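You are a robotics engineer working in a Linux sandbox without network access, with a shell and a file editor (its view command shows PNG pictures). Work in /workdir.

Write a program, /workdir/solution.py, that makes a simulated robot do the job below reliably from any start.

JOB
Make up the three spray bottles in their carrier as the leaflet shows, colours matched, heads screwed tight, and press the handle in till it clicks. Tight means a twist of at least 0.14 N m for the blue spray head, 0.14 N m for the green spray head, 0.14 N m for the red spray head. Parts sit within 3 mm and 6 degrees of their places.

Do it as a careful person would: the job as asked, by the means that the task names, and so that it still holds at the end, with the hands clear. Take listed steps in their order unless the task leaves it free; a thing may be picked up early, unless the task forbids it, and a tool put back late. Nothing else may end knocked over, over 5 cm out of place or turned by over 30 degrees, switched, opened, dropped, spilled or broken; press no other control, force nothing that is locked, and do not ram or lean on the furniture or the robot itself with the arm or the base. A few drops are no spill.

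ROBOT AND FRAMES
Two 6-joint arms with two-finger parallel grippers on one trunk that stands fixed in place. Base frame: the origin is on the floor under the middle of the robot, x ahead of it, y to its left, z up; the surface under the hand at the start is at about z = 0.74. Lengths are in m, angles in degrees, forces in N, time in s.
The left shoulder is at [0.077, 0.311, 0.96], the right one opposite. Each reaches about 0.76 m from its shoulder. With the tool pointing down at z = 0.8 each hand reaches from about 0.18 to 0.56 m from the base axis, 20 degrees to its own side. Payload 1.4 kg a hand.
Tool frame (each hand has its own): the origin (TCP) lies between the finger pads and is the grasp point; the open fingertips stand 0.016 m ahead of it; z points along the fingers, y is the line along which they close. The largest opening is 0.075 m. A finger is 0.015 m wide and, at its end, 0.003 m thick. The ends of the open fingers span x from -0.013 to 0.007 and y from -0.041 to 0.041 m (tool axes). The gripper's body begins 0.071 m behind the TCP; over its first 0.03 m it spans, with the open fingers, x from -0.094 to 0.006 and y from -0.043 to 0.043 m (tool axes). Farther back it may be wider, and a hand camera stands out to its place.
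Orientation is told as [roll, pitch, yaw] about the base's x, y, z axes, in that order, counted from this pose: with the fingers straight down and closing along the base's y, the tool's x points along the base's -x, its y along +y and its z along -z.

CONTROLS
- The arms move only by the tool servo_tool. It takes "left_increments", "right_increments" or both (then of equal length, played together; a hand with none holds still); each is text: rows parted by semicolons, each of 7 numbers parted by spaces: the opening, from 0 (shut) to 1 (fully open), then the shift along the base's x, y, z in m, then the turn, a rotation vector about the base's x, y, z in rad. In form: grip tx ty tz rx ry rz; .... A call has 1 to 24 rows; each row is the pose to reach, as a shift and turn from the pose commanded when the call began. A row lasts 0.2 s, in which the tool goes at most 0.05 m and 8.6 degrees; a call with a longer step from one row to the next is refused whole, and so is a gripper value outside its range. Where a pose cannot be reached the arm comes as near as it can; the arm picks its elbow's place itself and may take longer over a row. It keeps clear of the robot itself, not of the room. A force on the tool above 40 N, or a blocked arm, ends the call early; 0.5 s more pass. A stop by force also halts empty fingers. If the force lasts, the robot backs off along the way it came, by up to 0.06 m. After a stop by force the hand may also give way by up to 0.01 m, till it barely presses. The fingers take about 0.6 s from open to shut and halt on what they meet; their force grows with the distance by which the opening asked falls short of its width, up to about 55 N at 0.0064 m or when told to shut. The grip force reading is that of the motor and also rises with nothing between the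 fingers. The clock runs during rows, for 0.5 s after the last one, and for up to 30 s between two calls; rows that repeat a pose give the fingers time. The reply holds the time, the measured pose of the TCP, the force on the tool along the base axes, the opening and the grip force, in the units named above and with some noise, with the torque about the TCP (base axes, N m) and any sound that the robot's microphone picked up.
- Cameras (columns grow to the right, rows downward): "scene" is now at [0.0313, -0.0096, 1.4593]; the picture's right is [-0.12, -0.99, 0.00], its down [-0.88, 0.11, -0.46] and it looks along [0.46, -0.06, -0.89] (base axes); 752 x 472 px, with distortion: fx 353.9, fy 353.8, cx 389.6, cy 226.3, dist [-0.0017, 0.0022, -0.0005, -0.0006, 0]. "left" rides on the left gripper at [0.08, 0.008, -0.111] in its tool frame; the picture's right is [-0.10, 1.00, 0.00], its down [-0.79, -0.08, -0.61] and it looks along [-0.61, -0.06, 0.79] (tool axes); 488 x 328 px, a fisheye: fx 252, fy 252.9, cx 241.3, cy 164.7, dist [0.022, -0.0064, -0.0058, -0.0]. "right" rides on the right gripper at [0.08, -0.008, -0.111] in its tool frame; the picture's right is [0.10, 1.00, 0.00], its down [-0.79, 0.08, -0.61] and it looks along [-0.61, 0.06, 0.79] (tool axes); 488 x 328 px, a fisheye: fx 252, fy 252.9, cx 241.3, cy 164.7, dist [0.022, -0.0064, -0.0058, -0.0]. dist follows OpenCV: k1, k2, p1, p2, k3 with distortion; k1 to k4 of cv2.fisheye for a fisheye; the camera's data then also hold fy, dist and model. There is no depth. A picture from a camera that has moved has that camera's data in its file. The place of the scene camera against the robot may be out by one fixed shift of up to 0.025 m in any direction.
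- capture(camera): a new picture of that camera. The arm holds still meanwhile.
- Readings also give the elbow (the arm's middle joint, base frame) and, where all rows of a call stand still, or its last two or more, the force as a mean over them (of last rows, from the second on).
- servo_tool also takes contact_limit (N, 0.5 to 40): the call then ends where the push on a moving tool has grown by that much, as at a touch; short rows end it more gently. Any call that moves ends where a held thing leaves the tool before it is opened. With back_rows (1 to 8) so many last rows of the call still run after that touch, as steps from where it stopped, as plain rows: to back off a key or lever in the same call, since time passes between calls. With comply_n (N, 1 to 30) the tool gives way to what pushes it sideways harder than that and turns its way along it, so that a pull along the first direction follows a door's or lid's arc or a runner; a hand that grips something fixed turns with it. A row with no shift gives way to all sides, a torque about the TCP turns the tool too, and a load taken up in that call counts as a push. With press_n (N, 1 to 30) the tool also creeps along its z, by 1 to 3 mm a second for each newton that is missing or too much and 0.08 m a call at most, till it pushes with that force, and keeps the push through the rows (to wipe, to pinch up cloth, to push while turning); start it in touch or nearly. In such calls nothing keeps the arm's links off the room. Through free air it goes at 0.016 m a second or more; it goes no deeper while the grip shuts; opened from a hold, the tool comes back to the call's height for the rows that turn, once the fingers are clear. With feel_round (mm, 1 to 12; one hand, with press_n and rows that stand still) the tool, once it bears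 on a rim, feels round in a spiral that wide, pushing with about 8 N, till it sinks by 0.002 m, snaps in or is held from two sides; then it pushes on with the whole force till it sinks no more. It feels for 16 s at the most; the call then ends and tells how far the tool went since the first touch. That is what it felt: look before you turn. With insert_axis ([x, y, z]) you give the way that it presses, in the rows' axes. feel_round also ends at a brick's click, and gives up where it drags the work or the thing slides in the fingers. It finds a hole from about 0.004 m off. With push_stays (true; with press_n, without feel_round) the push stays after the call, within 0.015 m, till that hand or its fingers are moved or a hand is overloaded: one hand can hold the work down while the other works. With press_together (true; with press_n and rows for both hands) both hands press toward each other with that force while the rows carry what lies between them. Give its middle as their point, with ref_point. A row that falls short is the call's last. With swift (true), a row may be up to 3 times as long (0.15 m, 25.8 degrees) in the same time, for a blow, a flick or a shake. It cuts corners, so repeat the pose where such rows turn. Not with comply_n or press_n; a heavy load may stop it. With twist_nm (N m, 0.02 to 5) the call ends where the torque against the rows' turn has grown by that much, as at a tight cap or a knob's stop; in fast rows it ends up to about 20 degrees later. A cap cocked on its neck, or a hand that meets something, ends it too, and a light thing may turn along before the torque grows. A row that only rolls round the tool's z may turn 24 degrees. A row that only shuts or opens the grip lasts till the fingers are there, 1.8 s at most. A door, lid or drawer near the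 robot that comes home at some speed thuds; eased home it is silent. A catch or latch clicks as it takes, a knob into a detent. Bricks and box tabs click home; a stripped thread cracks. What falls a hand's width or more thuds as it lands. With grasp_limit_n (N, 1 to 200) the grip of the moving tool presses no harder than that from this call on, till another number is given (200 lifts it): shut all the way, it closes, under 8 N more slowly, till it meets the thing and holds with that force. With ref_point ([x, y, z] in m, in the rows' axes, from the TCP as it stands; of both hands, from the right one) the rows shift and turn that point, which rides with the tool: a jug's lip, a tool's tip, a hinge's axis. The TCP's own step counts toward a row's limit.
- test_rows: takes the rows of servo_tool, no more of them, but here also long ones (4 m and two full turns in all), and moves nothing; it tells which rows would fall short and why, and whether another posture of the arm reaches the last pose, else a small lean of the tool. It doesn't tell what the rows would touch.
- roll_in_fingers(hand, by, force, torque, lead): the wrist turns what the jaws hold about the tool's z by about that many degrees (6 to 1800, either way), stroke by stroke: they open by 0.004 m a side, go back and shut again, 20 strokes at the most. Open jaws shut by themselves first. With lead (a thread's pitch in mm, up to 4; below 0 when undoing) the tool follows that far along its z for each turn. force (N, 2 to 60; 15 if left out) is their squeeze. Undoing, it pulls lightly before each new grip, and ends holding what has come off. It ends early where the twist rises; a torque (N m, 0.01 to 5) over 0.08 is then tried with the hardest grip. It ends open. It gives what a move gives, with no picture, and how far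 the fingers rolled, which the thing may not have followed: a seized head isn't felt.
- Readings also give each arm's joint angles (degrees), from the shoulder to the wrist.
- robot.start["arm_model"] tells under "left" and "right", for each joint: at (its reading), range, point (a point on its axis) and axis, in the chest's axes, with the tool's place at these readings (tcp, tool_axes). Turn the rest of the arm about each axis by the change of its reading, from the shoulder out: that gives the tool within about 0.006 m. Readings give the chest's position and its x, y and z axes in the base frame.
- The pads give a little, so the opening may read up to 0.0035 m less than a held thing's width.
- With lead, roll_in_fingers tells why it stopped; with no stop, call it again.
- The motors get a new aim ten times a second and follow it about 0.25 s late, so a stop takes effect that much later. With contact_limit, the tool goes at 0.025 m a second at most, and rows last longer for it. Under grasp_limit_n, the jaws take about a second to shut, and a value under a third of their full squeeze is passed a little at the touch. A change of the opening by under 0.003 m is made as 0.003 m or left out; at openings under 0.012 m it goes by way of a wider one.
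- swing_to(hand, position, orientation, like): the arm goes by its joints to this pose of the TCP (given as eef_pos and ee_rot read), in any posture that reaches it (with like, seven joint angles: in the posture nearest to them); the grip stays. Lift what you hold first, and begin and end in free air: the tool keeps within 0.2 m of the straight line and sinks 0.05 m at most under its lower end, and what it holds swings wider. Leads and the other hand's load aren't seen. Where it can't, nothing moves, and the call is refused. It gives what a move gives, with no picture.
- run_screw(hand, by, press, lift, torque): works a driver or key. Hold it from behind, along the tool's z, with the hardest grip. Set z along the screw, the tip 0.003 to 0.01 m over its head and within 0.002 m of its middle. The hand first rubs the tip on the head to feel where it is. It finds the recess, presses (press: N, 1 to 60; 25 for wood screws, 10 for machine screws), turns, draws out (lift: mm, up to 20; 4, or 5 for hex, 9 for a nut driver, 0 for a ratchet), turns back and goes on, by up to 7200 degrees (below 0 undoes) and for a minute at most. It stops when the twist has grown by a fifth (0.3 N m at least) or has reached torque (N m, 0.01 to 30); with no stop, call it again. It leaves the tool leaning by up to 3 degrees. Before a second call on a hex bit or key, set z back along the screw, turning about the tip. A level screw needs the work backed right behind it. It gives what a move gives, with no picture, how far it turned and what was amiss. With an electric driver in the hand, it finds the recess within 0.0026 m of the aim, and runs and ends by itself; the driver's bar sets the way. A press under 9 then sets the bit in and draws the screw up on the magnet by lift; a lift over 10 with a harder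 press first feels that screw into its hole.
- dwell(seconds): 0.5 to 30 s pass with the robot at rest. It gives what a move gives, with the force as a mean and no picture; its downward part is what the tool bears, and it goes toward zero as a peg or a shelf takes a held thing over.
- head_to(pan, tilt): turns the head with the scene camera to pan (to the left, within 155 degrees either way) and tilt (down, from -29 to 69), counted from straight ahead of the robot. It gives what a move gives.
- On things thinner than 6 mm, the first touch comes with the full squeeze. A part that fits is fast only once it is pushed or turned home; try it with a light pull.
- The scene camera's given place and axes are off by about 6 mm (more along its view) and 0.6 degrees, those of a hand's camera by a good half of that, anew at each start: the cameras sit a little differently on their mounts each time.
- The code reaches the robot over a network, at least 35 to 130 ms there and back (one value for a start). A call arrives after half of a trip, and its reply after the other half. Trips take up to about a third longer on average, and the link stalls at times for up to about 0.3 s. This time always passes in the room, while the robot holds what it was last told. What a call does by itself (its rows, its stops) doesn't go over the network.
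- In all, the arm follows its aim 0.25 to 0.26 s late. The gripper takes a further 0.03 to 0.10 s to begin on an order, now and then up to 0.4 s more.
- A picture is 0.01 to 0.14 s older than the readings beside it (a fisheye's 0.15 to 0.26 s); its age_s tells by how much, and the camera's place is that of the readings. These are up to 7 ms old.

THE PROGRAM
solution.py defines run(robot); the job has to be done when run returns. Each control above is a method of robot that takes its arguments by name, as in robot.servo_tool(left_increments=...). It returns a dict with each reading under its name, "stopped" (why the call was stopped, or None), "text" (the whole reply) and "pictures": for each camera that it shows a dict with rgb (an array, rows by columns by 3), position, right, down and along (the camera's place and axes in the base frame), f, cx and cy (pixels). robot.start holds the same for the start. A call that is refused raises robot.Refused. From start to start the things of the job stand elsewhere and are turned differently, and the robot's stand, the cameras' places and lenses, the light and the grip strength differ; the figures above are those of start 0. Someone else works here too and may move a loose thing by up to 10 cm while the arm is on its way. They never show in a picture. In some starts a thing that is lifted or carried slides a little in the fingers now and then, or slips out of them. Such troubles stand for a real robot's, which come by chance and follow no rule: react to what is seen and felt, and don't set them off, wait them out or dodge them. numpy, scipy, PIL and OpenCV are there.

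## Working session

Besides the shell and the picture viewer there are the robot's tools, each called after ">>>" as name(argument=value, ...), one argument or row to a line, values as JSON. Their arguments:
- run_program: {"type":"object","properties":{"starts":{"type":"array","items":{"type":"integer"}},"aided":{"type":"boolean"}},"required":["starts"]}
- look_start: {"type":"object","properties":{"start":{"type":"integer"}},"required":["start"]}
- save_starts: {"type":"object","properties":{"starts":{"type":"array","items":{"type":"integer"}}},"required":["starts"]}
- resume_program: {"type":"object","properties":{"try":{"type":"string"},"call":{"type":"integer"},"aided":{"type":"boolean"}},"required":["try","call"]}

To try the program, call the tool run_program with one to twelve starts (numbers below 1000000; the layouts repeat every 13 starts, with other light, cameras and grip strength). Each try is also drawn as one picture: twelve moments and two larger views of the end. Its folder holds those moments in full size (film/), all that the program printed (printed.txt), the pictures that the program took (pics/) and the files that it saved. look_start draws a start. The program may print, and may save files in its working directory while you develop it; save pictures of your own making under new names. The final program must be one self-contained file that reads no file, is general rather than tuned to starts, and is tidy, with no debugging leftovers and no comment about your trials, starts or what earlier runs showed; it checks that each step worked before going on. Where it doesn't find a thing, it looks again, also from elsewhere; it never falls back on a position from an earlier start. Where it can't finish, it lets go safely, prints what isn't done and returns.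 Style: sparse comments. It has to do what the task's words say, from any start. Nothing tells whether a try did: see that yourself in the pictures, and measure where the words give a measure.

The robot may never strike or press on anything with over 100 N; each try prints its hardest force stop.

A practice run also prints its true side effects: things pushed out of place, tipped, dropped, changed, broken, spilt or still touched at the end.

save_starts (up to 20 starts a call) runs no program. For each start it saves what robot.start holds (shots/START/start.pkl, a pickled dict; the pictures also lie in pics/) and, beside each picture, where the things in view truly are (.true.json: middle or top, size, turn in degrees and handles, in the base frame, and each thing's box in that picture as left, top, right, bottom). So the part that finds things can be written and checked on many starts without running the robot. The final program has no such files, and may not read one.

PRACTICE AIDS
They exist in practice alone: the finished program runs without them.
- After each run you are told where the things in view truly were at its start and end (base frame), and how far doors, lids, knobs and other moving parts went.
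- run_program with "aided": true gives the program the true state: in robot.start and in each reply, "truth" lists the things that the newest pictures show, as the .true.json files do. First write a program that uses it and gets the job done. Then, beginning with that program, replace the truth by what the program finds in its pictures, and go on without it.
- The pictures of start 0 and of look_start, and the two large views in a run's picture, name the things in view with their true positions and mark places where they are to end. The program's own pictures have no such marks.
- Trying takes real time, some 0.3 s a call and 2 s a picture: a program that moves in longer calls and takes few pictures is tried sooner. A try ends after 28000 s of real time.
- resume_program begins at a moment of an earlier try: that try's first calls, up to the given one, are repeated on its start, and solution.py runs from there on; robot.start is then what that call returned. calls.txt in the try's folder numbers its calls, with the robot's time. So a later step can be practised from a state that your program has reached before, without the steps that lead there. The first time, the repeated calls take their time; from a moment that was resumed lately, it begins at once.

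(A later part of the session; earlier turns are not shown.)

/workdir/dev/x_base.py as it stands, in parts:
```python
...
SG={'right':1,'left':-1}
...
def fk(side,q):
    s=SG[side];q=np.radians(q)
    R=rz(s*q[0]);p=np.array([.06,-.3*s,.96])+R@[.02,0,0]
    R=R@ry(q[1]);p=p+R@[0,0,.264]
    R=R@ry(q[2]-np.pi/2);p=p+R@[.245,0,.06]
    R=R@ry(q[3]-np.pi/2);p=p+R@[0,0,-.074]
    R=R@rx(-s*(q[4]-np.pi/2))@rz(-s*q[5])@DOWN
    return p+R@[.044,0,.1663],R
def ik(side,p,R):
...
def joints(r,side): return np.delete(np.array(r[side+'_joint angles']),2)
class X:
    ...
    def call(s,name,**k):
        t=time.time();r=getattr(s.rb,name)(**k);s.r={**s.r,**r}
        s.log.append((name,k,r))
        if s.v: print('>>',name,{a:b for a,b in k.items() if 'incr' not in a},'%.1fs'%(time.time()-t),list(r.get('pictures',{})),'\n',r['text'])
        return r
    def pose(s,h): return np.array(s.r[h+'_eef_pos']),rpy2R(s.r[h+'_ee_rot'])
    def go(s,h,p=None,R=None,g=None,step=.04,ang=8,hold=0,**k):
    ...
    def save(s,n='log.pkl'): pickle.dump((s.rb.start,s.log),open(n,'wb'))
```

View /workdir/v/a.png

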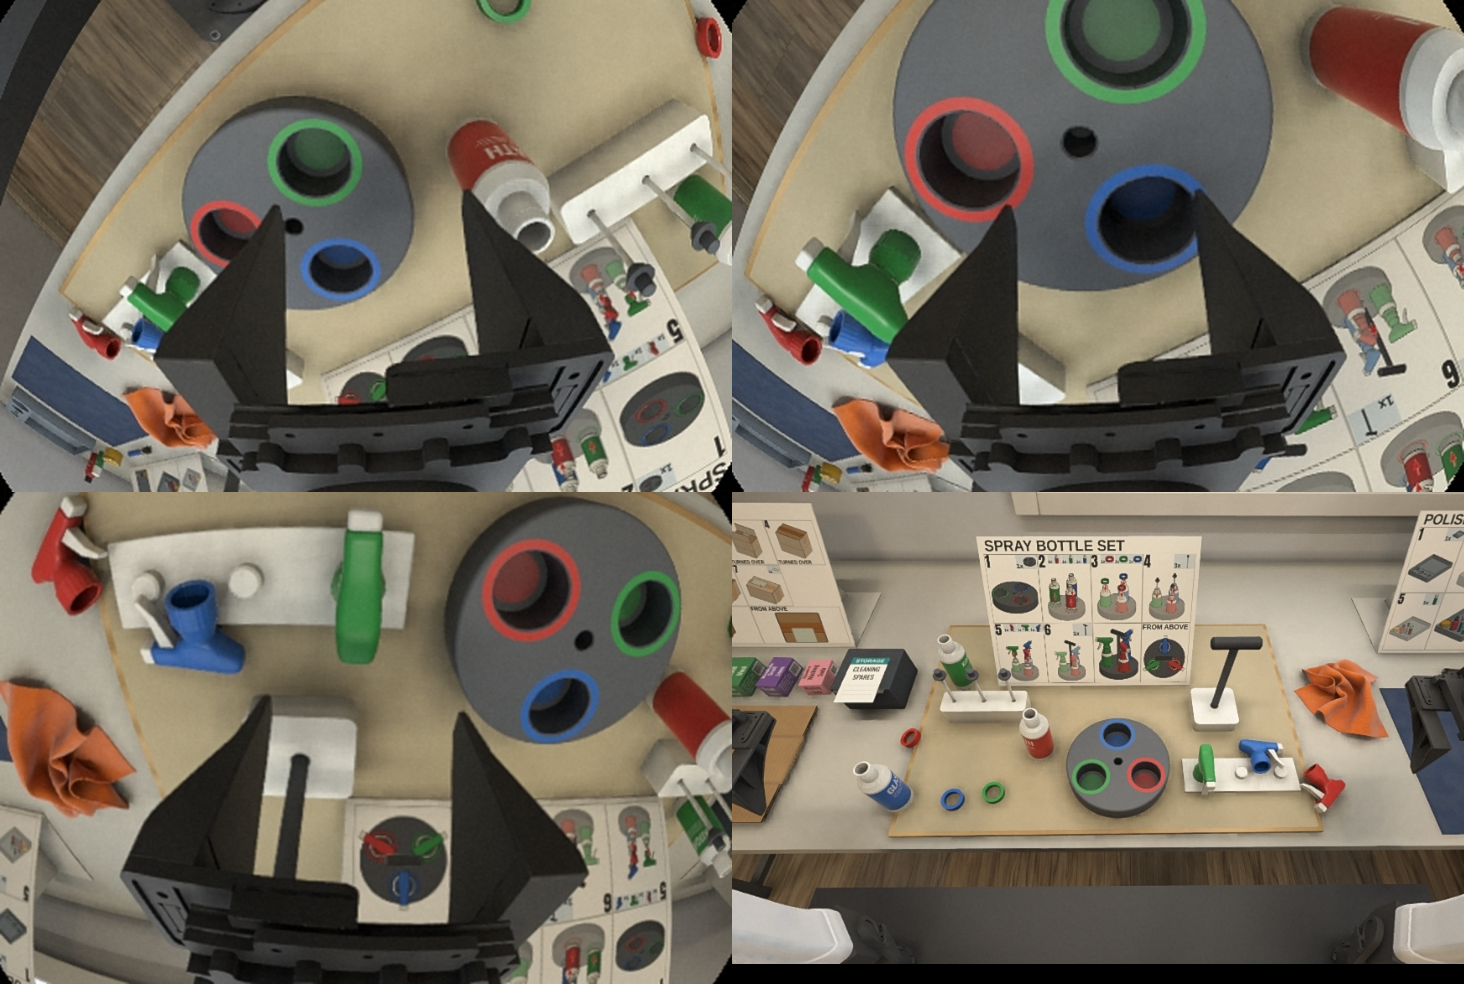

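```bash
cd /workdir && cat >> dev/x_base.py <<'E'
def jmove(x,h,q1,hold=2,g=None):
    p0,R0=x.cmd[h];q0=ik(h,p0,R0)
    if g is not None: x.g[h]=g
    n=1
    while True:
        P=[fk(h,q0+(q1-q0)*i/n) for i in range(n+1)]
        if all(np.linalg.norm(a[0]-b[0])<.045 and Ro.from_matrix(a[1]@b[1].T).magnitude()<8*D for a,b in zip(P,P[1:])): break
        n+=1
    P=P[1:]+[P[-1]]*hold
    while P:
        C,P=P[:20],P[20:];p0,R0=x.cmd[h]
        rows=[[x.g[h],*(p-p0),*Ro.from_matrix(R@R0.T).as_rotvec()] for p,R in C]
        r=x.call('servo_tool',**{h+'_increments':';'.join(' '.join('%.5f'%v for v in row) for row in rows)})
        x.cmd[h]=C[-1]
        odd=[k for k in r if 'reach' in k or 'clear' in k]
        if r['stopped'] or odd:
            print('STOP',r['stopped'],[(k,r[k]) for k in odd]);x.cmd[h]=x.pose(h);break
    return r
HULL=np.array([[0,.045,.018],[0,-.045,.018],[-.1,.06,-.07],[-.1,-.06,-.07],[.1,0,-.10],[.1,0,-.14],[-.09,0,-.2],[0,0,-.2]])
E
cat > dev/x2.py <<'E'
def run(robot):
    x=X(robot)
    x.call('head_to',pan=0,tilt=58)
    home={h:fk(h,np.array([-35,0,95,70,90,0.])) for h in SG}
    for h in SG: jmove(x,h,ik(h,*home[h]))
    r=x.call('capture',camera='scene')
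    T={t['name']:t for t in r['truth']}
    car=np.array(T['bottle carrier']['centre']);hd=np.array(T['carrying handle']['centre'])
    rng=np.random.default_rng(int(car[0]*1000))
    def clear(h,q):
        p,R=fk(h,q);P=p+HULL@R.T
        lim=np.where(P[:,0]>hd[0]-.07,1.03,.92)
        return (P[:,2]>lim).all() and (P[:,1]*SG[h]<.12).all() and P[:,0].min()>.12
    for h in SG:
        for i in range(40):
            q0=ik(h,*x.cmd[h])
            for _ in range(20000):
                q=rng.uniform([-40,-20,30,-30,40,-100],[70,70,140,85,140,100])
                p,R=fk(h,q);c=p+R@[.08,0,-.111];d=R.T@(car-c);d/=np.linalg.norm(d)
                if not(abs(d[1])<.55 and -.55<d[0]<-.15 and d[2]>.5 and np.linalg.norm(car-c)<.45): continue
                if all(clear(h,q0+(q-q0)*t) for t in np.linspace(.05,1,15)): break
            else: continue
            jmove(x,h,q)
            x.call('capture',camera=h)
            if i%10==0:
                x.call('dwell',seconds=2);x.call('capture',camera=h);x.call('capture',camera='scene')
        p,R=x.cmd[h];x.go(h,p+[0,0,.03]);jmove(x,h,ik(h,*home[h]))
        for g in (0,.33,.66,1):
            x.go(h,g=g,hold=5);x.call('capture',camera=h)
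    x.save()
E
cat dev/x_base.py dev/x2.py > solution.py
```

```text
(no output)
```

>>> run_program(
  starts=[1,2,3,15],
  aided=true,
)

```text
start 1: the program ran to its end; ended at 328 s after 218 calls; force stops 0; side effects: none; picture: runs/004_start1/film.png
truly, at the start (base frame, m): bottle carrier middle [0.413, -0.015, 0.769], turned 11.0 degrees; blue spray bottle middle [0.402, 0.226, 0.815], turned -111.0 degrees; blue neck ring middle [0.349, 0.367, 0.753], turned 149.0 degrees; dip tube middle [0.581, 0.281, 0.822], turned -90.0 degrees; green spray bottle middle [0.507, 0.35, 0.815], turned -136.0 degrees; green neck ring middle [0.329, 0.179, 0.754], turned -89.0 degrees; dip tube middle [0.581, 0.221, 0.822], turned -90.0 degrees; red spray bottle middle [0.466, 0.142, 0.815], turned 0.0 degrees; red neck ring middle [0.383, 0.3, 0.754], turned -92.0 degrees; dip tube middle [0.58, 0.161, 0.822], turned -90.0 degrees; blue spray head middle [0.411, -0.404, 0.766], turned -91.0 degrees; green spray head middle [0.469, -0.178, 0.766], turned 49.0 degrees; red spray head middle [0.506, -0.368, 0.763], turned -111.0 degrees; carrying handle middle [0.573, -0.249, 0.864], turned -90.0 degrees; brown carton right bottom flap middle [0.384, 0.67, 0.744], turned to -0.0 degrees (shut 90.0, open 0.0); drying rack middle [0.428, -0.283, 0.759], turned -90.0 degrees
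truly, at the end (base frame, m): bottle carrier middle [0.413, -0.015, 0.769], turned 11.0 degrees; blue spray bottle middle [0.402, 0.226, 0.815], turned -111.0 degrees; blue neck ring middle [0.349, 0.367, 0.753], turned 149.0 degrees; dip tube middle [0.581, 0.281, 0.822], turned -90.0 degrees; green spray bottle middle [0.507, 0.35, 0.815], turned -136.0 degrees; green neck ring middle [0.329, 0.179, 0.754], turned -89.0 degrees; dip tube middle [0.581, 0.221, 0.822], turned -90.0 degrees; red spray bottle middle [0.466, 0.142, 0.815], turned 0.0 degrees; red neck ring middle [0.383, 0.3, 0.754], turned -92.0 degrees; dip tube middle [0.58, 0.161, 0.822], turned -90.0 degrees; blue spray head middle [0.411, -0.404, 0.766], turned -91.0 degrees; green spray head middle [0.469, -0.178, 0.766], turned 49.0 degrees; red spray head middle [0.506, -0.368, 0.763], turned -111.0 degrees; carrying handle middle [0.573, -0.249, 0.864], turned -90.0 degrees; drying rack middle [0.428, -0.283, 0.759], turned -90.0 degrees; brown carton right bottom flap middle [0.384, 0.67, 0.744], turned to -0.0 degrees (shut 90.0, open 0.0)
truly, parts that move: brown carton right bottom flap turns from 90 (shut) to 0 (open) degrees: -0 at the start, -0 to -0 on the way, -0 at the end; brown carton back bottom flap turns from 90 (shut) to 0 (open) degrees: 0 at the start, 0 to 0 on the way, 0 at the end

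start 2: the program ran to its end; ended at 303 s after 217 calls; force stops 0; side effects: none; picture: runs/004_start2/film.png
truly, at the start (base frame, m): bottle carrier middle [0.394, 0.008, 0.769], turned -88.0 degrees; blue spray bottle middle [0.336, 0.415, 0.815], turned 97.0 degrees; blue neck ring middle [0.333, 0.314, 0.754], turned -27.0 degrees; dip tube middle [0.527, 0.339, 0.823], turned -90.0 degrees; green spray bottle middle [0.613, 0.348, 0.815], turned 100.0 degrees; green neck ring middle [0.346, 0.241, 0.754], turned 35.0 degrees; dip tube middle [0.528, 0.279, 0.822], turned -90.0 degrees; red spray bottle middle [0.439, 0.161, 0.815], turned -44.0 degrees; red neck ring middle [0.466, 0.429, 0.752], turned -109.0 degrees; dip tube middle [0.528, 0.219, 0.822], turned -90.0 degrees; blue spray head middle [0.416, -0.274, 0.768], turned 86.0 degrees; green spray head middle [0.37, -0.152, 0.791], turned 0.0 degrees; red spray head middle [0.353, -0.373, 0.761], turned -45.0 degrees; carrying handle middle [0.526, -0.191, 0.864], turned -90.0 degrees; drying rack middle [0.381, -0.227, 0.759], turned -90.0 degrees; brown carton right bottom flap middle [0.334, 0.72, 0.744], turned to -0.0 degrees (shut 90.0, open 0.0)
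truly, at the end (base frame, m): bottle carrier middle [0.394, 0.008, 0.769], turned -88.0 degrees; blue spray bottle middle [0.336, 0.415, 0.815], turned 97.0 degrees; blue neck ring middle [0.333, 0.314, 0.754], turned -27.0 degrees; dip tube middle [0.527, 0.339, 0.823], turned -90.0 degrees; green spray bottle middle [0.613, 0.348, 0.815], turned 100.0 degrees; green neck ring middle [0.346, 0.241, 0.754], turned 35.0 degrees; dip tube middle [0.528, 0.279, 0.822], turned -90.0 degrees; red spray bottle middle [0.439, 0.161, 0.815], turned -44.0 degrees; red neck ring middle [0.466, 0.429, 0.752], turned -109.0 degrees; dip tube middle [0.528, 0.219, 0.822], turned -90.0 degrees; blue spray head middle [0.416, -0.274, 0.768], turned 86.0 degrees; green spray head middle [0.37, -0.152, 0.791], turned 0.0 degrees; red spray head middle [0.353, -0.373, 0.761], turned -45.0 degrees; carrying handle middle [0.526, -0.191, 0.864], turned -90.0 degrees; storage label middle [0.567, 0.525, 0.815], turned -90.0 degrees; drying rack middle [0.381, -0.227, 0.759], turned -90.0 degrees
truly, parts that move: brown carton right bottom flap turns from 90 (shut) to 0 (open) degrees: -0 at the start, -0 to -0 on the way, -0 at the end; brown carton back bottom flap turns from 90 (shut) to 0 (open) degrees: 0 at the start, 0 to 0 on the way, 0 at the end

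start 3: the program ran to its end; ended at 323 s after 217 calls; force stops 0; side effects: none; picture: runs/004_start3/film.png
truly, at the start (base frame, m): bottle carrier middle [0.439, 0.004, 0.769], turned 98.0 degrees; blue spray bottle middle [0.407, 0.243, 0.815], turned 0.0 degrees; blue neck ring middle [0.322, 0.314, 0.754], turned -90.0 degrees; dip tube middle [0.522, 0.3, 0.822], turned -90.0 degrees; green spray bottle middle [0.381, 0.467, 0.765], turned -3.0 degrees; green neck ring middle [0.595, 0.276, 0.754], turned -166.0 degrees; dip tube middle [0.522, 0.24, 0.822], turned -90.0 degrees; red spray bottle middle [0.431, 0.47, 0.765], turned 177.0 degrees; red neck ring middle [0.322, 0.242, 0.754], turned -90.0 degrees; dip tube middle [0.522, 0.18, 0.822], turned -90.0 degrees; blue spray head middle [0.4, -0.417, 0.759], turned -118.0 degrees; green spray head middle [0.401, -0.217, 0.768], turned -47.0 degrees; red spray head middle [0.529, -0.346, 0.763], turned 95.0 degrees; carrying handle middle [0.517, -0.23, 0.864], turned -90.0 degrees; drying rack middle [0.372, -0.265, 0.759], turned -90.0 degrees; brown carton right bottom flap middle [0.334, 0.67, 0.744], turned to -0.0 degrees (shut 90.0, open 0.0)
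truly, at the end (base frame, m): bottle carrier middle [0.439, 0.004, 0.769], turned 98.0 degrees; blue spray bottle middle [0.407, 0.243, 0.815], turned 0.0 degrees; blue neck ring middle [0.322, 0.314, 0.754], turned -90.0 degrees; dip tube middle [0.522, 0.3, 0.822], turned -90.0 degrees; green spray bottle middle [0.381, 0.467, 0.765], turned -3.0 degrees; green neck ring middle [0.595, 0.276, 0.754], turned -166.0 degrees; dip tube middle [0.522, 0.24, 0.822], turned -90.0 degrees; red spray bottle middle [0.431, 0.47, 0.765], turned 177.0 degrees; red neck ring middle [0.322, 0.242, 0.754], turned -90.0 degrees; dip tube middle [0.522, 0.18, 0.822], turned -90.0 degrees; blue spray head middle [0.4, -0.417, 0.759], turned -118.0 degrees; green spray head middle [0.401, -0.217, 0.768], turned -47.0 degrees; red spray head middle [0.529, -0.346, 0.763], turned 95.0 degrees; carrying handle middle [0.517, -0.23, 0.864], turned -90.0 degrees; drying rack middle [0.372, -0.265, 0.759], turned -90.0 degrees; storage label middle [0.567, 0.475, 0.815], turned -90.0 degrees
truly, parts that move: brown carton right bottom flap turns from 90 (shut) to 0 (open) degrees: -0 at the start, -0 to -0 on the way, -0 at the end

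start 15: the program ran to its end; ended at 308 s after 217 calls; force stops 0; side effects: none; picture: runs/004_start15/film.png
truly, at the start (base frame, m): bottle carrier middle [0.394, 0.008, 0.769], turned -88.0 degrees; blue spray bottle middle [0.336, 0.415, 0.815], turned 97.0 degrees; blue neck ring middle [0.333, 0.314, 0.754], turned -27.0 degrees; dip tube middle [0.527, 0.339, 0.823], turned -90.0 degrees; green spray bottle middle [0.613, 0.348, 0.815], turned 100.0 degrees; green neck ring middle [0.346, 0.241, 0.754], turned 35.0 degrees; dip tube middle [0.528, 0.279, 0.822], turned -90.0 degrees; red spray bottle middle [0.439, 0.161, 0.815], turned -44.0 degrees; red neck ring middle [0.466, 0.429, 0.752], turned -109.0 degrees; dip tube middle [0.528, 0.219, 0.822], turned -90.0 degrees; blue spray head middle [0.416, -0.274, 0.768], turned 86.0 degrees; green spray head middle [0.37, -0.152, 0.791], turned 0.0 degrees; red spray head middle [0.353, -0.373, 0.761], turned -45.0 degrees; carrying handle middle [0.526, -0.191, 0.864], turned -90.0 degrees; drying rack middle [0.381, -0.227, 0.759], turned -90.0 degrees; brown carton right bottom flap middle [0.334, 0.72, 0.744], turned to -0.0 degrees (shut 90.0, open 0.0)
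truly, at the end (base frame, m): bottle carrier middle [0.394, 0.008, 0.769], turned -88.0 degrees; blue spray bottle middle [0.336, 0.415, 0.815], turned 97.0 degrees; blue neck ring middle [0.333, 0.314, 0.754], turned -27.0 degrees; dip tube middle [0.527, 0.339, 0.823], turned -90.0 degrees; green spray bottle middle [0.613, 0.348, 0.815], turned 100.0 degrees; green neck ring middle [0.346, 0.241, 0.754], turned 35.0 degrees; dip tube middle [0.528, 0.279, 0.822], turned -90.0 degrees; red spray bottle middle [0.439, 0.161, 0.815], turned -44.0 degrees; red neck ring middle [0.466, 0.429, 0.752], turned -109.0 degrees; dip tube middle [0.528, 0.219, 0.822], turned -90.0 degrees; blue spray head middle [0.416, -0.274, 0.768], turned 86.0 degrees; green spray head middle [0.37, -0.152, 0.791], turned 0.0 degrees; red spray head middle [0.353, -0.373, 0.761], turned -45.0 degrees; carrying handle middle [0.526, -0.191, 0.864], turned -90.0 degrees; storage label middle [0.567, 0.525, 0.815], turned -90.0 degrees; drying rack middle [0.381, -0.227, 0.759], turned -90.0 degrees
truly, parts that move: brown carton right bottom flap turns from 90 (shut) to 0 (open) degrees: -0 at the start, -0 to -0 on the way, -0 at the end
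```

```bash
cd /workdir; ls runs; du -sh runs/*; df -h /workdir
```

```text
002_start2
003_start2
004_start1
004_start15
004_start2
004_start3
1000K	runs/002_start2
11M	runs/003_start2
88M	runs/004_start1
89M	runs/004_start15
89M	runs/004_start2
88M	runs/004_start3
Filesystem      Size  Used Avail Use% Mounted on
/dev/vda        252G  1.7G   80G   3% /
```

```bash
cd /workdir; grep -c STOP runs/004_*/printed.txt; cat runs/004_start2/printed.txt | head; cat > dev/util.py <<'E'
import pickle, numpy as np, cv2, glob, json
from PIL import Image, ImageDraw
def montage(ims,cols,out='/workdir/v/a.png',scale=1,labels=None):
    ims=[Image.open(i) if isinstance(i,str) else Image.fromarray(np.ascontiguousarray(i)) if isinstance(i,np.ndarray) else i for i in ims]
    ims=[i.convert('RGB').resize((int(i.width*scale),int(i.height*scale)),Image.LANCZOS) if scale!=1 else i.convert('RGB') for i in ims]
    w=max(i.width for i in ims);h=max(i.height for i in ims);rows=-(-len(ims)//cols)
    W=Image.new('RGB',(w*cols,h*rows))
    for k,i in enumerate(ims):
        W.paste(i,((k%cols)*w,(k//cols)*h))
        if labels: ImageDraw.Draw(W).text(((k%cols)*w+3,(k//cols)*h+3),str(labels[k]),fill=(255,255,0))
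    W.save(out)
def shots(run):
    st,log=pickle.load(open(f'/workdir/runs/{run}/log.pkl','rb'));last=st;out=[]
    for i,(n,k,r) in enumerate(log):
        if n=='capture': out.append(dict(i=i+1,cam=k['camera'],pic=r['pictures'][k['camera']],r=last,truth=r.get('truth')))
        elif 't' in r: last=r
    return st,out
E
python3 -c "
import sys;sys.path.insert(0,'dev')
from util import *
st,S=shots('004_start2')
H=[s for s in S if s['cam']!='scene']
montage([s['pic']['rgb'] for s in H[1::8]],3,labels=[s['i'] for s in H[1::8]])
"
```

```text
runs/004_start1/printed.txt:0
runs/004_start15/printed.txt:0
runs/004_start2/printed.txt:0
runs/004_start3/printed.txt:0
```

View /workdir/v/a.png

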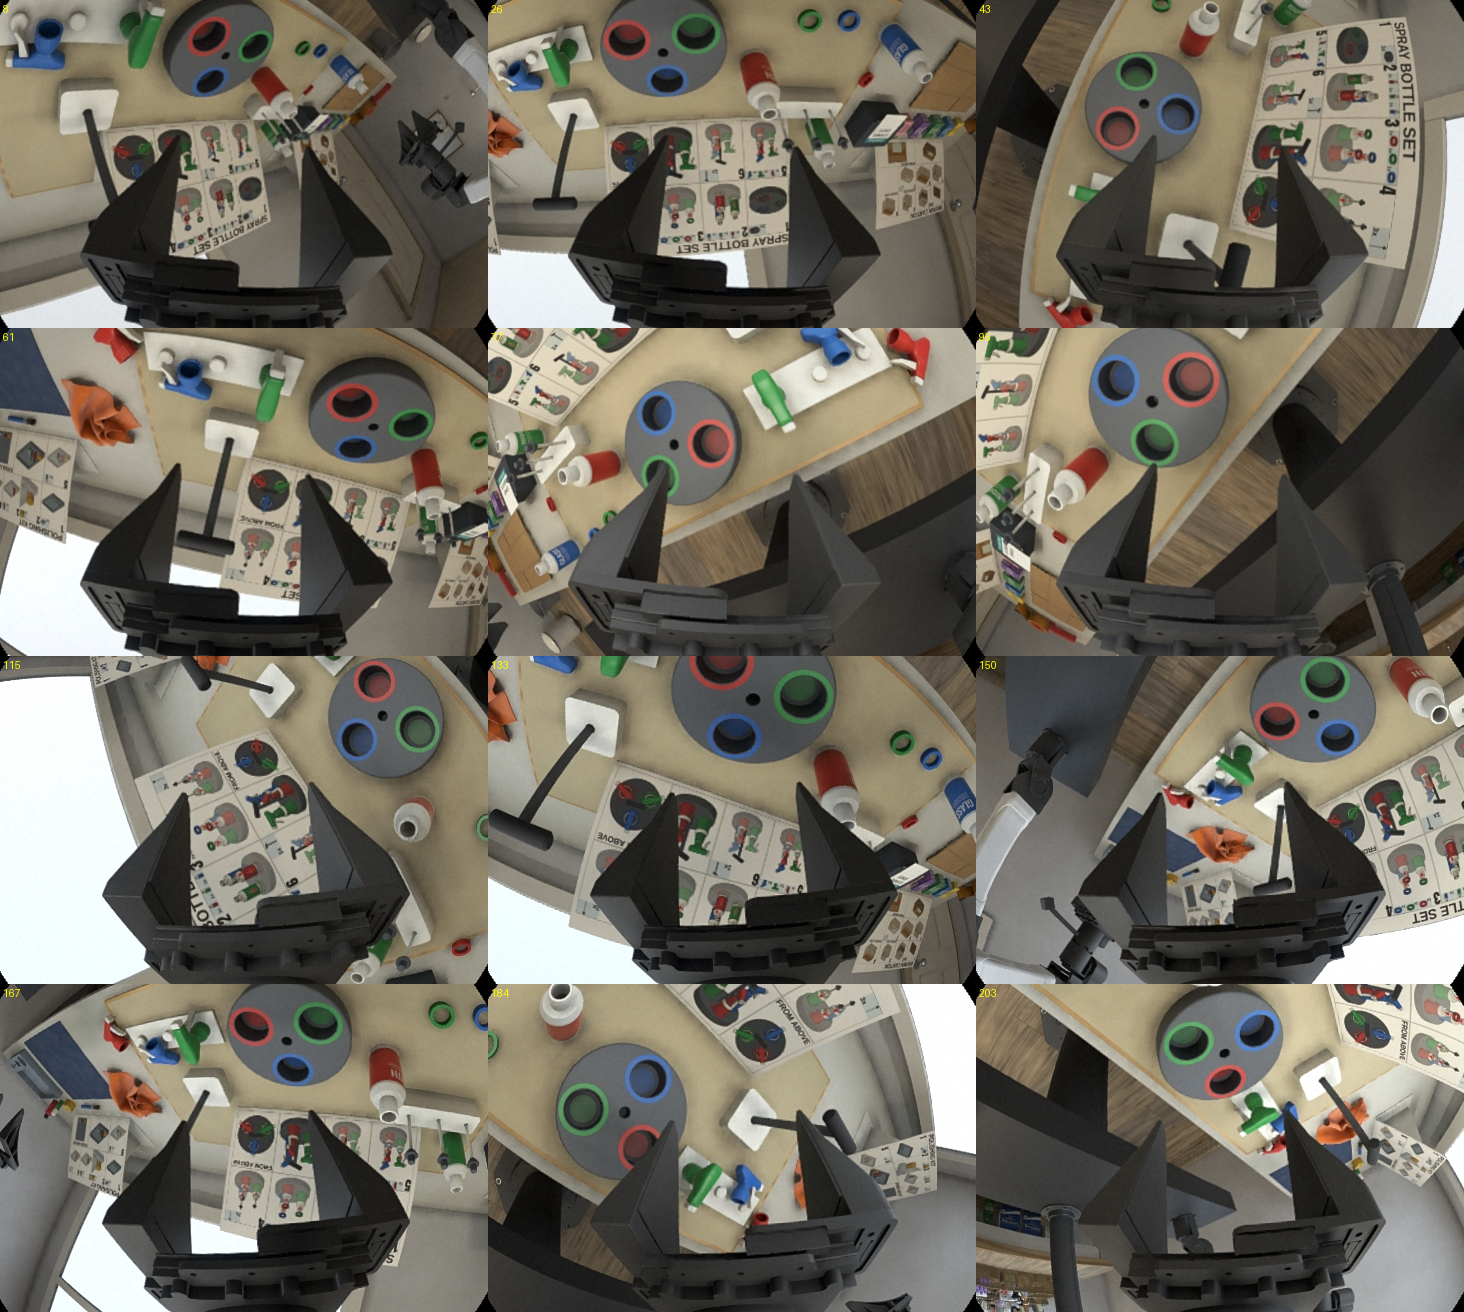

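```bash
cd /workdir; cat > dev/sfm.py <<'E'
import sys;sys.path.insert(0,'/workdir/dev')
from util import *
from x_base import *
import scipy.sparse as sp, scipy.sparse.linalg as spl
def unproj(pic,uv):
    uv=np.asarray(uv,float).reshape(-1,2)
    x=(uv-[pic['cx'],pic['cy']])/[pic['f'],pic['fy']];k=pic['dist']
    if pic['model']=='fisheye':
        rd=np.linalg.norm(x,axis=1)+1e-12;th=rd.copy()
        for _ in range(8):
            t2=th*th;th=rd/(1+t2*(k[0]+t2*(k[1]+t2*(k[2]+t2*k[3]))))
        return np.c_[x*(np.sin(th)/rd)[:,None],np.cos(th)]
    y=cv2.undistortPoints(x.reshape(-1,1,2),np.eye(3),np.array(k)).reshape(-1,2);y=np.c_[y,np.ones(len(y))]
    return y/np.linalg.norm(y,axis=1)[:,None]
def proj(pic,X):
    X=np.asarray(X,float).reshape(-1,3);k=pic['dist']
    if pic['model']=='fisheye':
        r=np.hypot(X[:,0],X[:,1])+1e-12;th=np.arctan2(r,X[:,2]);t2=th*th
        x=X[:,:2]*(th*(1+t2*(k[0]+t2*(k[1]+t2*(k[2]+t2*k[3]))))/r)[:,None]
    else:
        a,b=X[:,0]/X[:,2],X[:,1]/X[:,2];r2=a*a+b*b;g=1+r2*(k[0]+r2*(k[1]+r2*k[4]))
        x=np.c_[a*g+2*k[2]*a*b+k[3]*(r2+2*a*a),b*g+k[2]*(r2+2*b*b)+2*k[3]*a*b]
    return x*[pic['f'],pic['fy']]+[pic['cx'],pic['cy']]
def campose(pic):
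    R=np.c_[pic['right'],pic['down'],pic['along']];u,_,v=np.linalg.svd(R);return np.array(pic['position'],float),u@v
def skew(v):
    S=np.zeros(v.shape[:-1]+(3,3));S[...,0,1]=-v[...,2];S[...,0,2]=v[...,1];S[...,1,0]=v[...,2];S[...,1,2]=-v[...,0];S[...,2,0]=-v[...,1];S[...,2,1]=v[...,0];return S
def main(run):
    st,S=shots(run)
    S=[s for s in S if s['r'][('left' if s['cam']=='scene' else s['cam'])+'_opening']>.07]
    masks={}
    for h in SG:
        A=np.array([cv2.cvtColor(s['pic']['rgb'],cv2.COLOR_RGB2GRAY) for s in S if s['cam']==h])
        m=(np.percentile(A,80,axis=0)<np.percentile(A,60)*.75).astype(np.uint8);m[:110,60:-60]=0
        masks[h]=255*(1-cv2.dilate(m,np.ones((9,9),np.uint8)))
    sift=cv2.SIFT_create(1500,contrastThreshold=.02,enable_precise_upscale=True)
    for s in S:
        g=cv2.cvtColor(s['pic']['rgb'],cv2.COLOR_RGB2GRAY)
        k,d=sift.detectAndCompute(g,masks.get(s['cam']));s['uv']=np.array([p.pt for p in k]);d=np.sqrt(d/d.sum(1)[:,None]);s['d']=d;s['b']=unproj(s['pic'],s['uv'])
        s['p'],s['R']=campose(s['pic'])
    par={}
    def find(a):
        while par.setdefault(a,a)!=a: par[a]=par[par[a]];a=par[a]
        return a
    for i,a in enumerate(S):
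        for j,b in enumerate(S[:i]):
            G=a['d']@b['d'].T;o=np.argmax(G,1);best=G[np.arange(len(G)),o];back=np.argmax(G,0);G[np.arange(len(G)),o]=-1
            m=np.where((np.sqrt(np.maximum(2-2*best,0))<.72*np.sqrt(2-2*G.max(1)))&(back[o]==np.arange(len(G))))[0]
            if len(m)<20: continue
            A=a['b'][m];B=b['b'][o[m]]
            E,inl=cv2.findEssentialMat(A[:,:2]/A[:,2:],B[:,:2]/B[:,2:],np.eye(3),cv2.RANSAC,.99,.005)
            if E is None or inl.sum()<18: continue
            for u in m[inl.ravel()>0]: par[find((i,u))]=find((j,o[u]))
    tr={}
    for k in list(par): tr.setdefault(find(k),[]).append(k)
    obs=[];X=[]
    for t in tr.values():
        c=np.bincount([i for i,_ in t]);t=[e for e in t if c[e[0]]==1]
        if len(t)<4: continue
        P=np.array([S[i]['p'] for i,_ in t]);B=np.array([S[i]['R']@S[i]['b'][u] for i,u in t])
        if np.ptp(P,axis=0).max()<.08: continue
        best=None
        for d in np.geomspace(.1,4,25):
            x=(P+B*d).mean(0);v=x-P;e=np.median(np.linalg.norm(v/np.linalg.norm(v,axis=1)[:,None]-B,axis=1))
            if best is None or e<best[0]: best=(e,x)
        for i,u in t: obs.append((i,len(X),*S[i]['b'][u]))
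        X.append(best[1])
    obs=np.array(obs);X=np.array(X);ci=obs[:,0].astype(int);pi=obs[:,1].astype(int);b=obs[:,2:]
    e1=np.cross(b,[0,1,0]);e1/=np.linalg.norm(e1,axis=1)[:,None];Tn=np.stack([e1,np.cross(b,e1)],1)*252
    P=np.array([s['p'] for s in S]);R=np.array([s['R'] for s in S]);P0=P.copy();n=len(S)
    for it,sig in enumerate([20]*6+[5]*5+[2]*5+[.5]*10):
        v=X[pi]-P[ci];d=np.linalg.norm(v,axis=1);u=v/d[:,None];Tw=Tn@R[ci].transpose(0,2,1)
        r=np.einsum('nij,nj->ni',Tw,u);rn=np.linalg.norm(r,axis=1);w=1/np.sqrt(1+(rn/sig)**2)
        JX=Tw@(np.eye(3)-u[:,:,None]*u[:,None])/d[:,None,None];JR=Tw@skew(u)
        Jc=np.concatenate([-JX,JR],2)*w[:,None,None];JX=JX*w[:,None,None];r=r*w[:,None]
        U=np.zeros((n,6,6));np.add.at(U,ci,Jc.transpose(0,2,1)@Jc);gc=np.zeros((n,6));np.add.at(gc,ci,np.einsum('nij,ni->nj',Jc,r))
        V=np.zeros((len(X),3,3));np.add.at(V,pi,JX.transpose(0,2,1)@JX);gx=np.zeros((len(X),3));np.add.at(gx,pi,np.einsum('nij,ni->nj',JX,r))
        V+=np.eye(3)*(np.trace(V,axis1=1,axis2=2)[:,None,None]*1e-3*(sig/20)+1e-2);Vi=np.linalg.inv(V)
        U[:,:3,:3]+=np.eye(3)*1e3;gc[:,:3]+=(P-P0)*1e3;U+=np.eye(6)*10
        W=np.zeros((n,6,len(X),3));W[ci,:,pi,:]=Jc.transpose(0,2,1)@JX;W=W.reshape(6*n,len(X),3)
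        WV=np.einsum('apj,pjk->apk',W,Vi).reshape(6*n,-1);W=W.reshape(6*n,-1)
        H=sp.block_diag(list(U)).toarray()-WV@W.T;dc=-np.linalg.solve(H,gc.ravel()-WV@gx.ravel())
        dX=-np.einsum('pjk,pk->pj',Vi,gx+(W.T@dc).reshape(-1,3));dc=dc.reshape(n,6)
        lim=np.linalg.norm(X-P.mean(0),axis=1)*.3;dX*=np.minimum(1,lim/np.linalg.norm(dX,axis=1))[:,None]
        X+=dX;P+=dc[:,:3];R=Ro.from_rotvec(dc[:,3:]).as_matrix()@R
    print(run,len(X),len(obs),'med',np.median(rn),'inl',(rn<1).mean(),'min per cam',np.sort(np.bincount(ci[rn<1],minlength=n))[:6])
    cnt=np.bincount(ci[rn<1],minlength=n)
    for s,p,r_,c in zip(S,P,R,cnt):
        s['P']=p;s['Rs']=r_;s['n']=c
        for k in ('d','uv','b'): del s[k]
    pickle.dump((S,X),open(f'/workdir/dev/sfm_{run}.pkl','wb'))
if __name__=='__main__':
    for r in sys.argv[1:]: main(r)
E
time (OMP_NUM_THREADS=1 python3 dev/sfm.py 004_start2 004_start1 & OMP_NUM_THREADS=1 python3 dev/sfm.py 004_start3 004_start15; wait)
```

```text
004_start3 2129 27169 med 0.28358046067430515 inl 0.7714674813206228 min per cam [ 0 44 70 82 88 92]
004_start15 2083 24837 med 0.3060634467744082 inl 0.758545718081894 min per cam [ 0 53 67 70 91 91]
004_start2 2247 27612 med 0.2744553568701361 inl 0.7743010285383167 min per cam [30 64 73 75 86 92]
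004_start1 2269 27537 med 0.2925970153685688 inl 0.7730326469840578 min per cam [28 35 38 70 73 91]
real	1m12.716s
user	2m19.963s
sys	0m3.355s
```

```bash
cd /workdir; cat > dev/lm.py <<'E'
import sys;sys.path.insert(0,'/workdir/dev')
from sfm import *
from scipy.optimize import least_squares
from scipy.ndimage import map_coordinates
def circ(c,r,n=48,ax=None):
    a=np.arange(n)*2*np.pi/n;return np.asarray(c)+r*np.c_[np.cos(a),np.sin(a),0*a]
def chroma(rgb,k):
    I=rgb.astype(np.float32);return I[...,k]-np.delete(I,k,2).max(2)
def edge(F,uv,nv,w,sign):
    s=np.arange(-w,w+.01,.5);pts=uv[:,None]+nv[:,None]*s[:,None]
    v=map_coordinates(F,[pts[...,1],pts[...,0]],order=1,cval=np.nan);g=np.nan_to_num(-sign*(v[:,2:]-v[:,:-2]),nan=-99)
    k=np.clip(g.argmax(1),2,g.shape[1]-3);i=np.arange(len(k));G=np.maximum(np.stack([g[i,k+d] for d in (-2,-1,0,1,2)],1)-.3*g[i,k][:,None],0)
    return s[1:-1][k]+(G@np.arange(-2,3))/(G.sum(1)+1e-9)*.5,g[i,k]*np.isfinite(v).all(1)
def rings(T,geo):
    c=np.array(T['bottle carrier']['centre']);y=T['bottle carrier']['yaw']*D;out=[]
    for k,a in ((0,-30),(1,-150),(2,90)):
        out.append((k,c+[geo[0]*np.cos(y+a*D),geo[0]*np.sin(y+a*D),.02],geo[1]))
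    for k,n in enumerate(('red','green','blue')):
        t=T[n+' neck ring']
    return out
if __name__=='__main__':
  for run in sys.argv[1:]:
    S,X=pickle.load(open(f'/workdir/dev/sfm_{run}.pkl','rb'));S=[s for s in S if s['n']>25]
    T={t['name']:t for s in S for t in s['truth']}
    A=np.array([s['P'] for s in S]);B=np.array([s['p'] for s in S]);R0=Ro.align_vectors(B-B.mean(0),A-A.mean(0))[0]
    x=np.r_[R0.as_rotvec(),B.mean(0)-R0.apply(A.mean(0)),1,.056,.036,0,0,0,0]
    def cams(x): R=Ro.from_rotvec(x[:3]).as_matrix();return [(x[6]*R@s['P']+x[3:6],R@s['Rs']) for s in S]
    c=np.array(T['bottle carrier']['centre']);y=T['bottle carrier']['yaw']*D
    def model(x):
        M=[(k,c+[x[7]*np.cos(y+x[9]+a*D),x[7]*np.sin(y+x[9]+a*D),.02+x[12]],x[8]) for k,a in ((0,-30),(1,-150),(2,90))]
        for k,n in enumerate(('red','green','blue')):
            t=T.get(n+' neck ring')
            if t and t['tilt']==0: M.append((k,np.array(t['centre']),0))
        return M
    F=[[cv2.GaussianBlur(chroma(s['pic']['rgb'],k),(0,0),.6) for k in range(3)] for s in S]
    for w in (10,10,8,6,4,3,3,2):
        O=[]
        for i,(s,(p,R)) in enumerate(zip(S,cams(x))):
            for m,(k,cc,r) in enumerate(model(x)):
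                if r:
                    uv=proj(s['pic'],(circ(cc,r)-p)@R);t=np.roll(uv,1,0)-np.roll(uv,-1,0);nv=np.c_[t[:,1],-t[:,0]];nv/=np.linalg.norm(nv,axis=1)[:,None];nv*=np.sign((nv*(uv-uv.mean(0))).sum(1))[:,None]
                    d,g=edge(F[i][k],uv,nv,w,1);ok_=g>9
                    if ok_.sum()>20: O.append((i,m,ok_,(uv+nv*d[:,None])[ok_],nv[ok_]))
                elif w<5:
                    u=proj(s['pic'],(cc-p)@R)[0];rad=int(.03/np.linalg.norm(cc-p)*s['pic']['f']);a,b=u.round().astype(int)
                    if min(a,b)<rad or a+rad>=F[i][k].shape[1] or b+rad>=F[i][k].shape[0] or ((cc-p)@R)[2]<0: continue
                    W=(F[i][k][b-rad:b+rad+1,a-rad:a+rad+1]-20)>0
                    if W.sum()<rad*rad*.5 or W[0].any() or W[-1].any() or W[:,0].any() or W[:,-1].any(): continue
                    yy,xx=np.nonzero(W);mo=cv2.moments(cv2.convexHull(np.c_[xx,yy].astype(np.int32)))
                    O.append((i,m,None,np.array([mo['m10'],mo['m01']])/mo['m00']+[a-rad,b-rad],None))
        def res(x):
            C=cams(x);M=model(x);r=[x[9:10]*100,x[10:12],x[12:]*1e5]
            if w>4: r.append([(x[6]-1)*1e4])
            for i,m,ok_,uv,nv in O:
                p,R=C[i]
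                if nv is None: r.append((proj(S[i]['pic'],(M[m][1]-p)@R)[0]-uv)*2)
                else: r.append(((proj(S[i]['pic'],(circ(M[m][1],M[m][2])[ok_]-p)@R)-uv)*nv).sum(1))
            return np.concatenate(r)
        o=least_squares(res,x,loss='cauchy',f_scale=w/6,max_nfev=6,x_scale='jac');x=o.x
    print(run,x,np.median(abs(o.fun)),len(O),sum(e[2] is None for e in O))
    for s,(p,R) in zip(S,cams(x)): s['Pt']=p;s['Rt']=R
    pickle.dump(S,open(f'/workdir/dev/cal_{run}.pkl','wb'))
E
time (OMP_NUM_THREADS=1 python3 dev/lm.py 004_start2 004_start1 & OMP_NUM_THREADS=1 python3 dev/lm.py 004_start3 004_start15; wait)
cat > dev/err.py <<'E'
import sys;sys.path.insert(0,'/workdir/dev')
from sfm import *
for run in sys.argv[1:]:
    S=pickle.load(open(f'/workdir/dev/cal_{run}.pkl','rb'))
    for h in ('scene','right','left'):
        for s in [s for s in S if s['cam']==h][:12 if h!='scene' else 2]:
            dR=s['Rt']@s['R'].T
            if h=='scene': print(h,(s['Pt']-s['p'])*1e3,Ro.from_matrix(dR).as_rotvec()/D);continue
            p=np.array(s['r'][h+'_eef_pos']);pt=s['Pt']+dR@(p-s['p'])
            print(h,s['i'],joints(s['r'],h),((pt-p)*1e3).round(1),(Ro.from_matrix(dR).as_rotvec()/D).round(2))
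E
python3 dev/err.py 004_start2
```

```text
004_start2 [ 0.0126  0.0356 -0.0224 -0.0414  0.0236 -0.0006  1.0095  0.058   0.0347 -0.0036 -0.      0.     -0.0015] 0.10851983436669035 366 80
004_start1 [ 0.0082  0.0099  0.0024 -0.0063 -0.0016  0.0011  1.0005  0.0575  0.0341 -0.0146 -0.      0.      0.    ] 0.6763267114790451 343 64
004_start3 [-0.0075  0.0239 -0.0068 -0.0193 -0.0063 -0.0045  1.0042  0.0579  0.0347 -0.0042 -0.      0.     -0.0027] 0.09503784759952762 409 128
004_start15 [ 0.0088  0.0246 -0.0145 -0.0247  0.0155  0.0061  1.0004  0.058   0.0348 -0.0037  0.      0.     -0.0014] 0.14149227984399737 365 79
scene [21.8354  7.8562  3.5932] [-0.4522  0.0956 -0.518 ]
scene [21.7909  7.9152  3.646 ] [-0.4552  0.0956 -0.5201]
right 6 [  5.4  -1.  102.1  65.   50.9 -13.9] [-4.  -0.4 -0.9] [ 0.77 -0.21 -1.59]
right 8 [  5.4  -0.9 102.1  65.   50.9 -13.9] [-4.1 -0.5 -0.9] [ 0.77 -0.21 -1.6 ]
right 11 [ 65.  -10.2 114.5  63.3 122.  -11.8] [-7.6  1.8 -5.5] [ 2.35 -0.34 -1.66]
right 13 [ 33.6  -1.4 110.2  44.   91.3  27.9] [-5.8  3.1 -1. ] [ 1.58 -0.42 -1.69]
right 15 [ 30.  -14.2 117.   58.9  79.4 -69. ] [-2.5 -0.7  0.1] [ 1.22 -0.43 -1.77]
right 17 [44.5 -1.6 94.  63.  82.6 70. ] [-6.   5.2 -0.2] [ 1.27  0.09 -1.89]
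right 19 [ 44.7  -5.8 118.6  46.1 102.1 -27.4] [-4.8  0.7 -2.8] [ 1.97 -0.38 -1.63]
right 21 [ 36.8  13.9  75.3  75.5  84.7 -65.4] [-2.3  0.4 -1.5] [ 1.29 -0.25 -1.77]
right 24 [31.4 21.  90.5 69.4 66.5 96.7] [-2.6  6.5 -1.2] [ 0.09 -0.29 -2.12]
right 26 [ 57.3  26.9  56.1  77.9 103.6  54.3] [-8.6  6.6 -4.6] [ 1.66  0.08 -1.92]
right 28 [49.5 -3.9 97.9 47.8 90.5 54.7] [-8.6  5.5 -1.2] [ 1.53  0.35 -1.29]
right 30 [38.5 24.  83.5 66.3 79.1 89.5] [-4.3  6.5 -2.9] [ 0.69 -0.48 -2.12]
left 113 [10.5 17.7 77.4 53.1 49.1 69.2] [ 1.1  3.6 -0.6] [ 0.64  1.23 -1.37]
left 115 [10.5 17.7 77.4 53.  49.1 69.2] [ 1.9  3.7 -0.4] [ 0.62  1.26 -1.4 ]
left 118 [ 39.9   8.6  89.7  80.4  83.2 -21.5] [0.8 4.2 2.9] [ 0.75  1.7  -1.59]
left 120 [ -9.8 -14.9 130.5  48.1  45.  -41. ] [-2.8  0.4  0.6] [-0.53  0.8  -1.13]
left 122 [ 61.2 -13.3 110.   51.5 110.7 -96.9] [ 1.   8.2 -4.6] [ 2.9   1.31 -1.79]
left 124 [ 50.6 -15.3 116.5  45.7 102.6 -98.6] [ 0.2  7.9 -4.7] [ 2.46  1.61 -1.84]
left 126 [ 60.    8.3  90.1  55.  116.8 -59.9] [ 0.6  7.6 -4.2] [ 2.86  1.72 -1.92]
left 129 [ 55.1  15.8  87.   69.1 114.   89.2] [ 0.1  2.6 -0.1] [ 2.39  1.94 -1.75]
left 131 [ 66.9   3.2 115.5  39.1 134.1   5.3] [-0.2  6.  -5.1] [ 3.29  1.4  -1.49]
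left 133 [ 42.7  30.8  66.3  70.2 100.7  73. ] [ 0.4  3.2 -0.1] [ 1.8   2.   -1.79]
left 135 [ 22.5   4.5 109.9  53.6  52.5 -27.4] [-0.3  5.   0.8] [ 0.26  1.04 -1.37]
left 137 [44.5 13.7 74.1 72.6 86.7 43.6] [-0.4  4.4  0.4] [ 1.73  1.41 -1.86]
real	0m14.212s
user	0m25.019s
sys	0m1.075s
```

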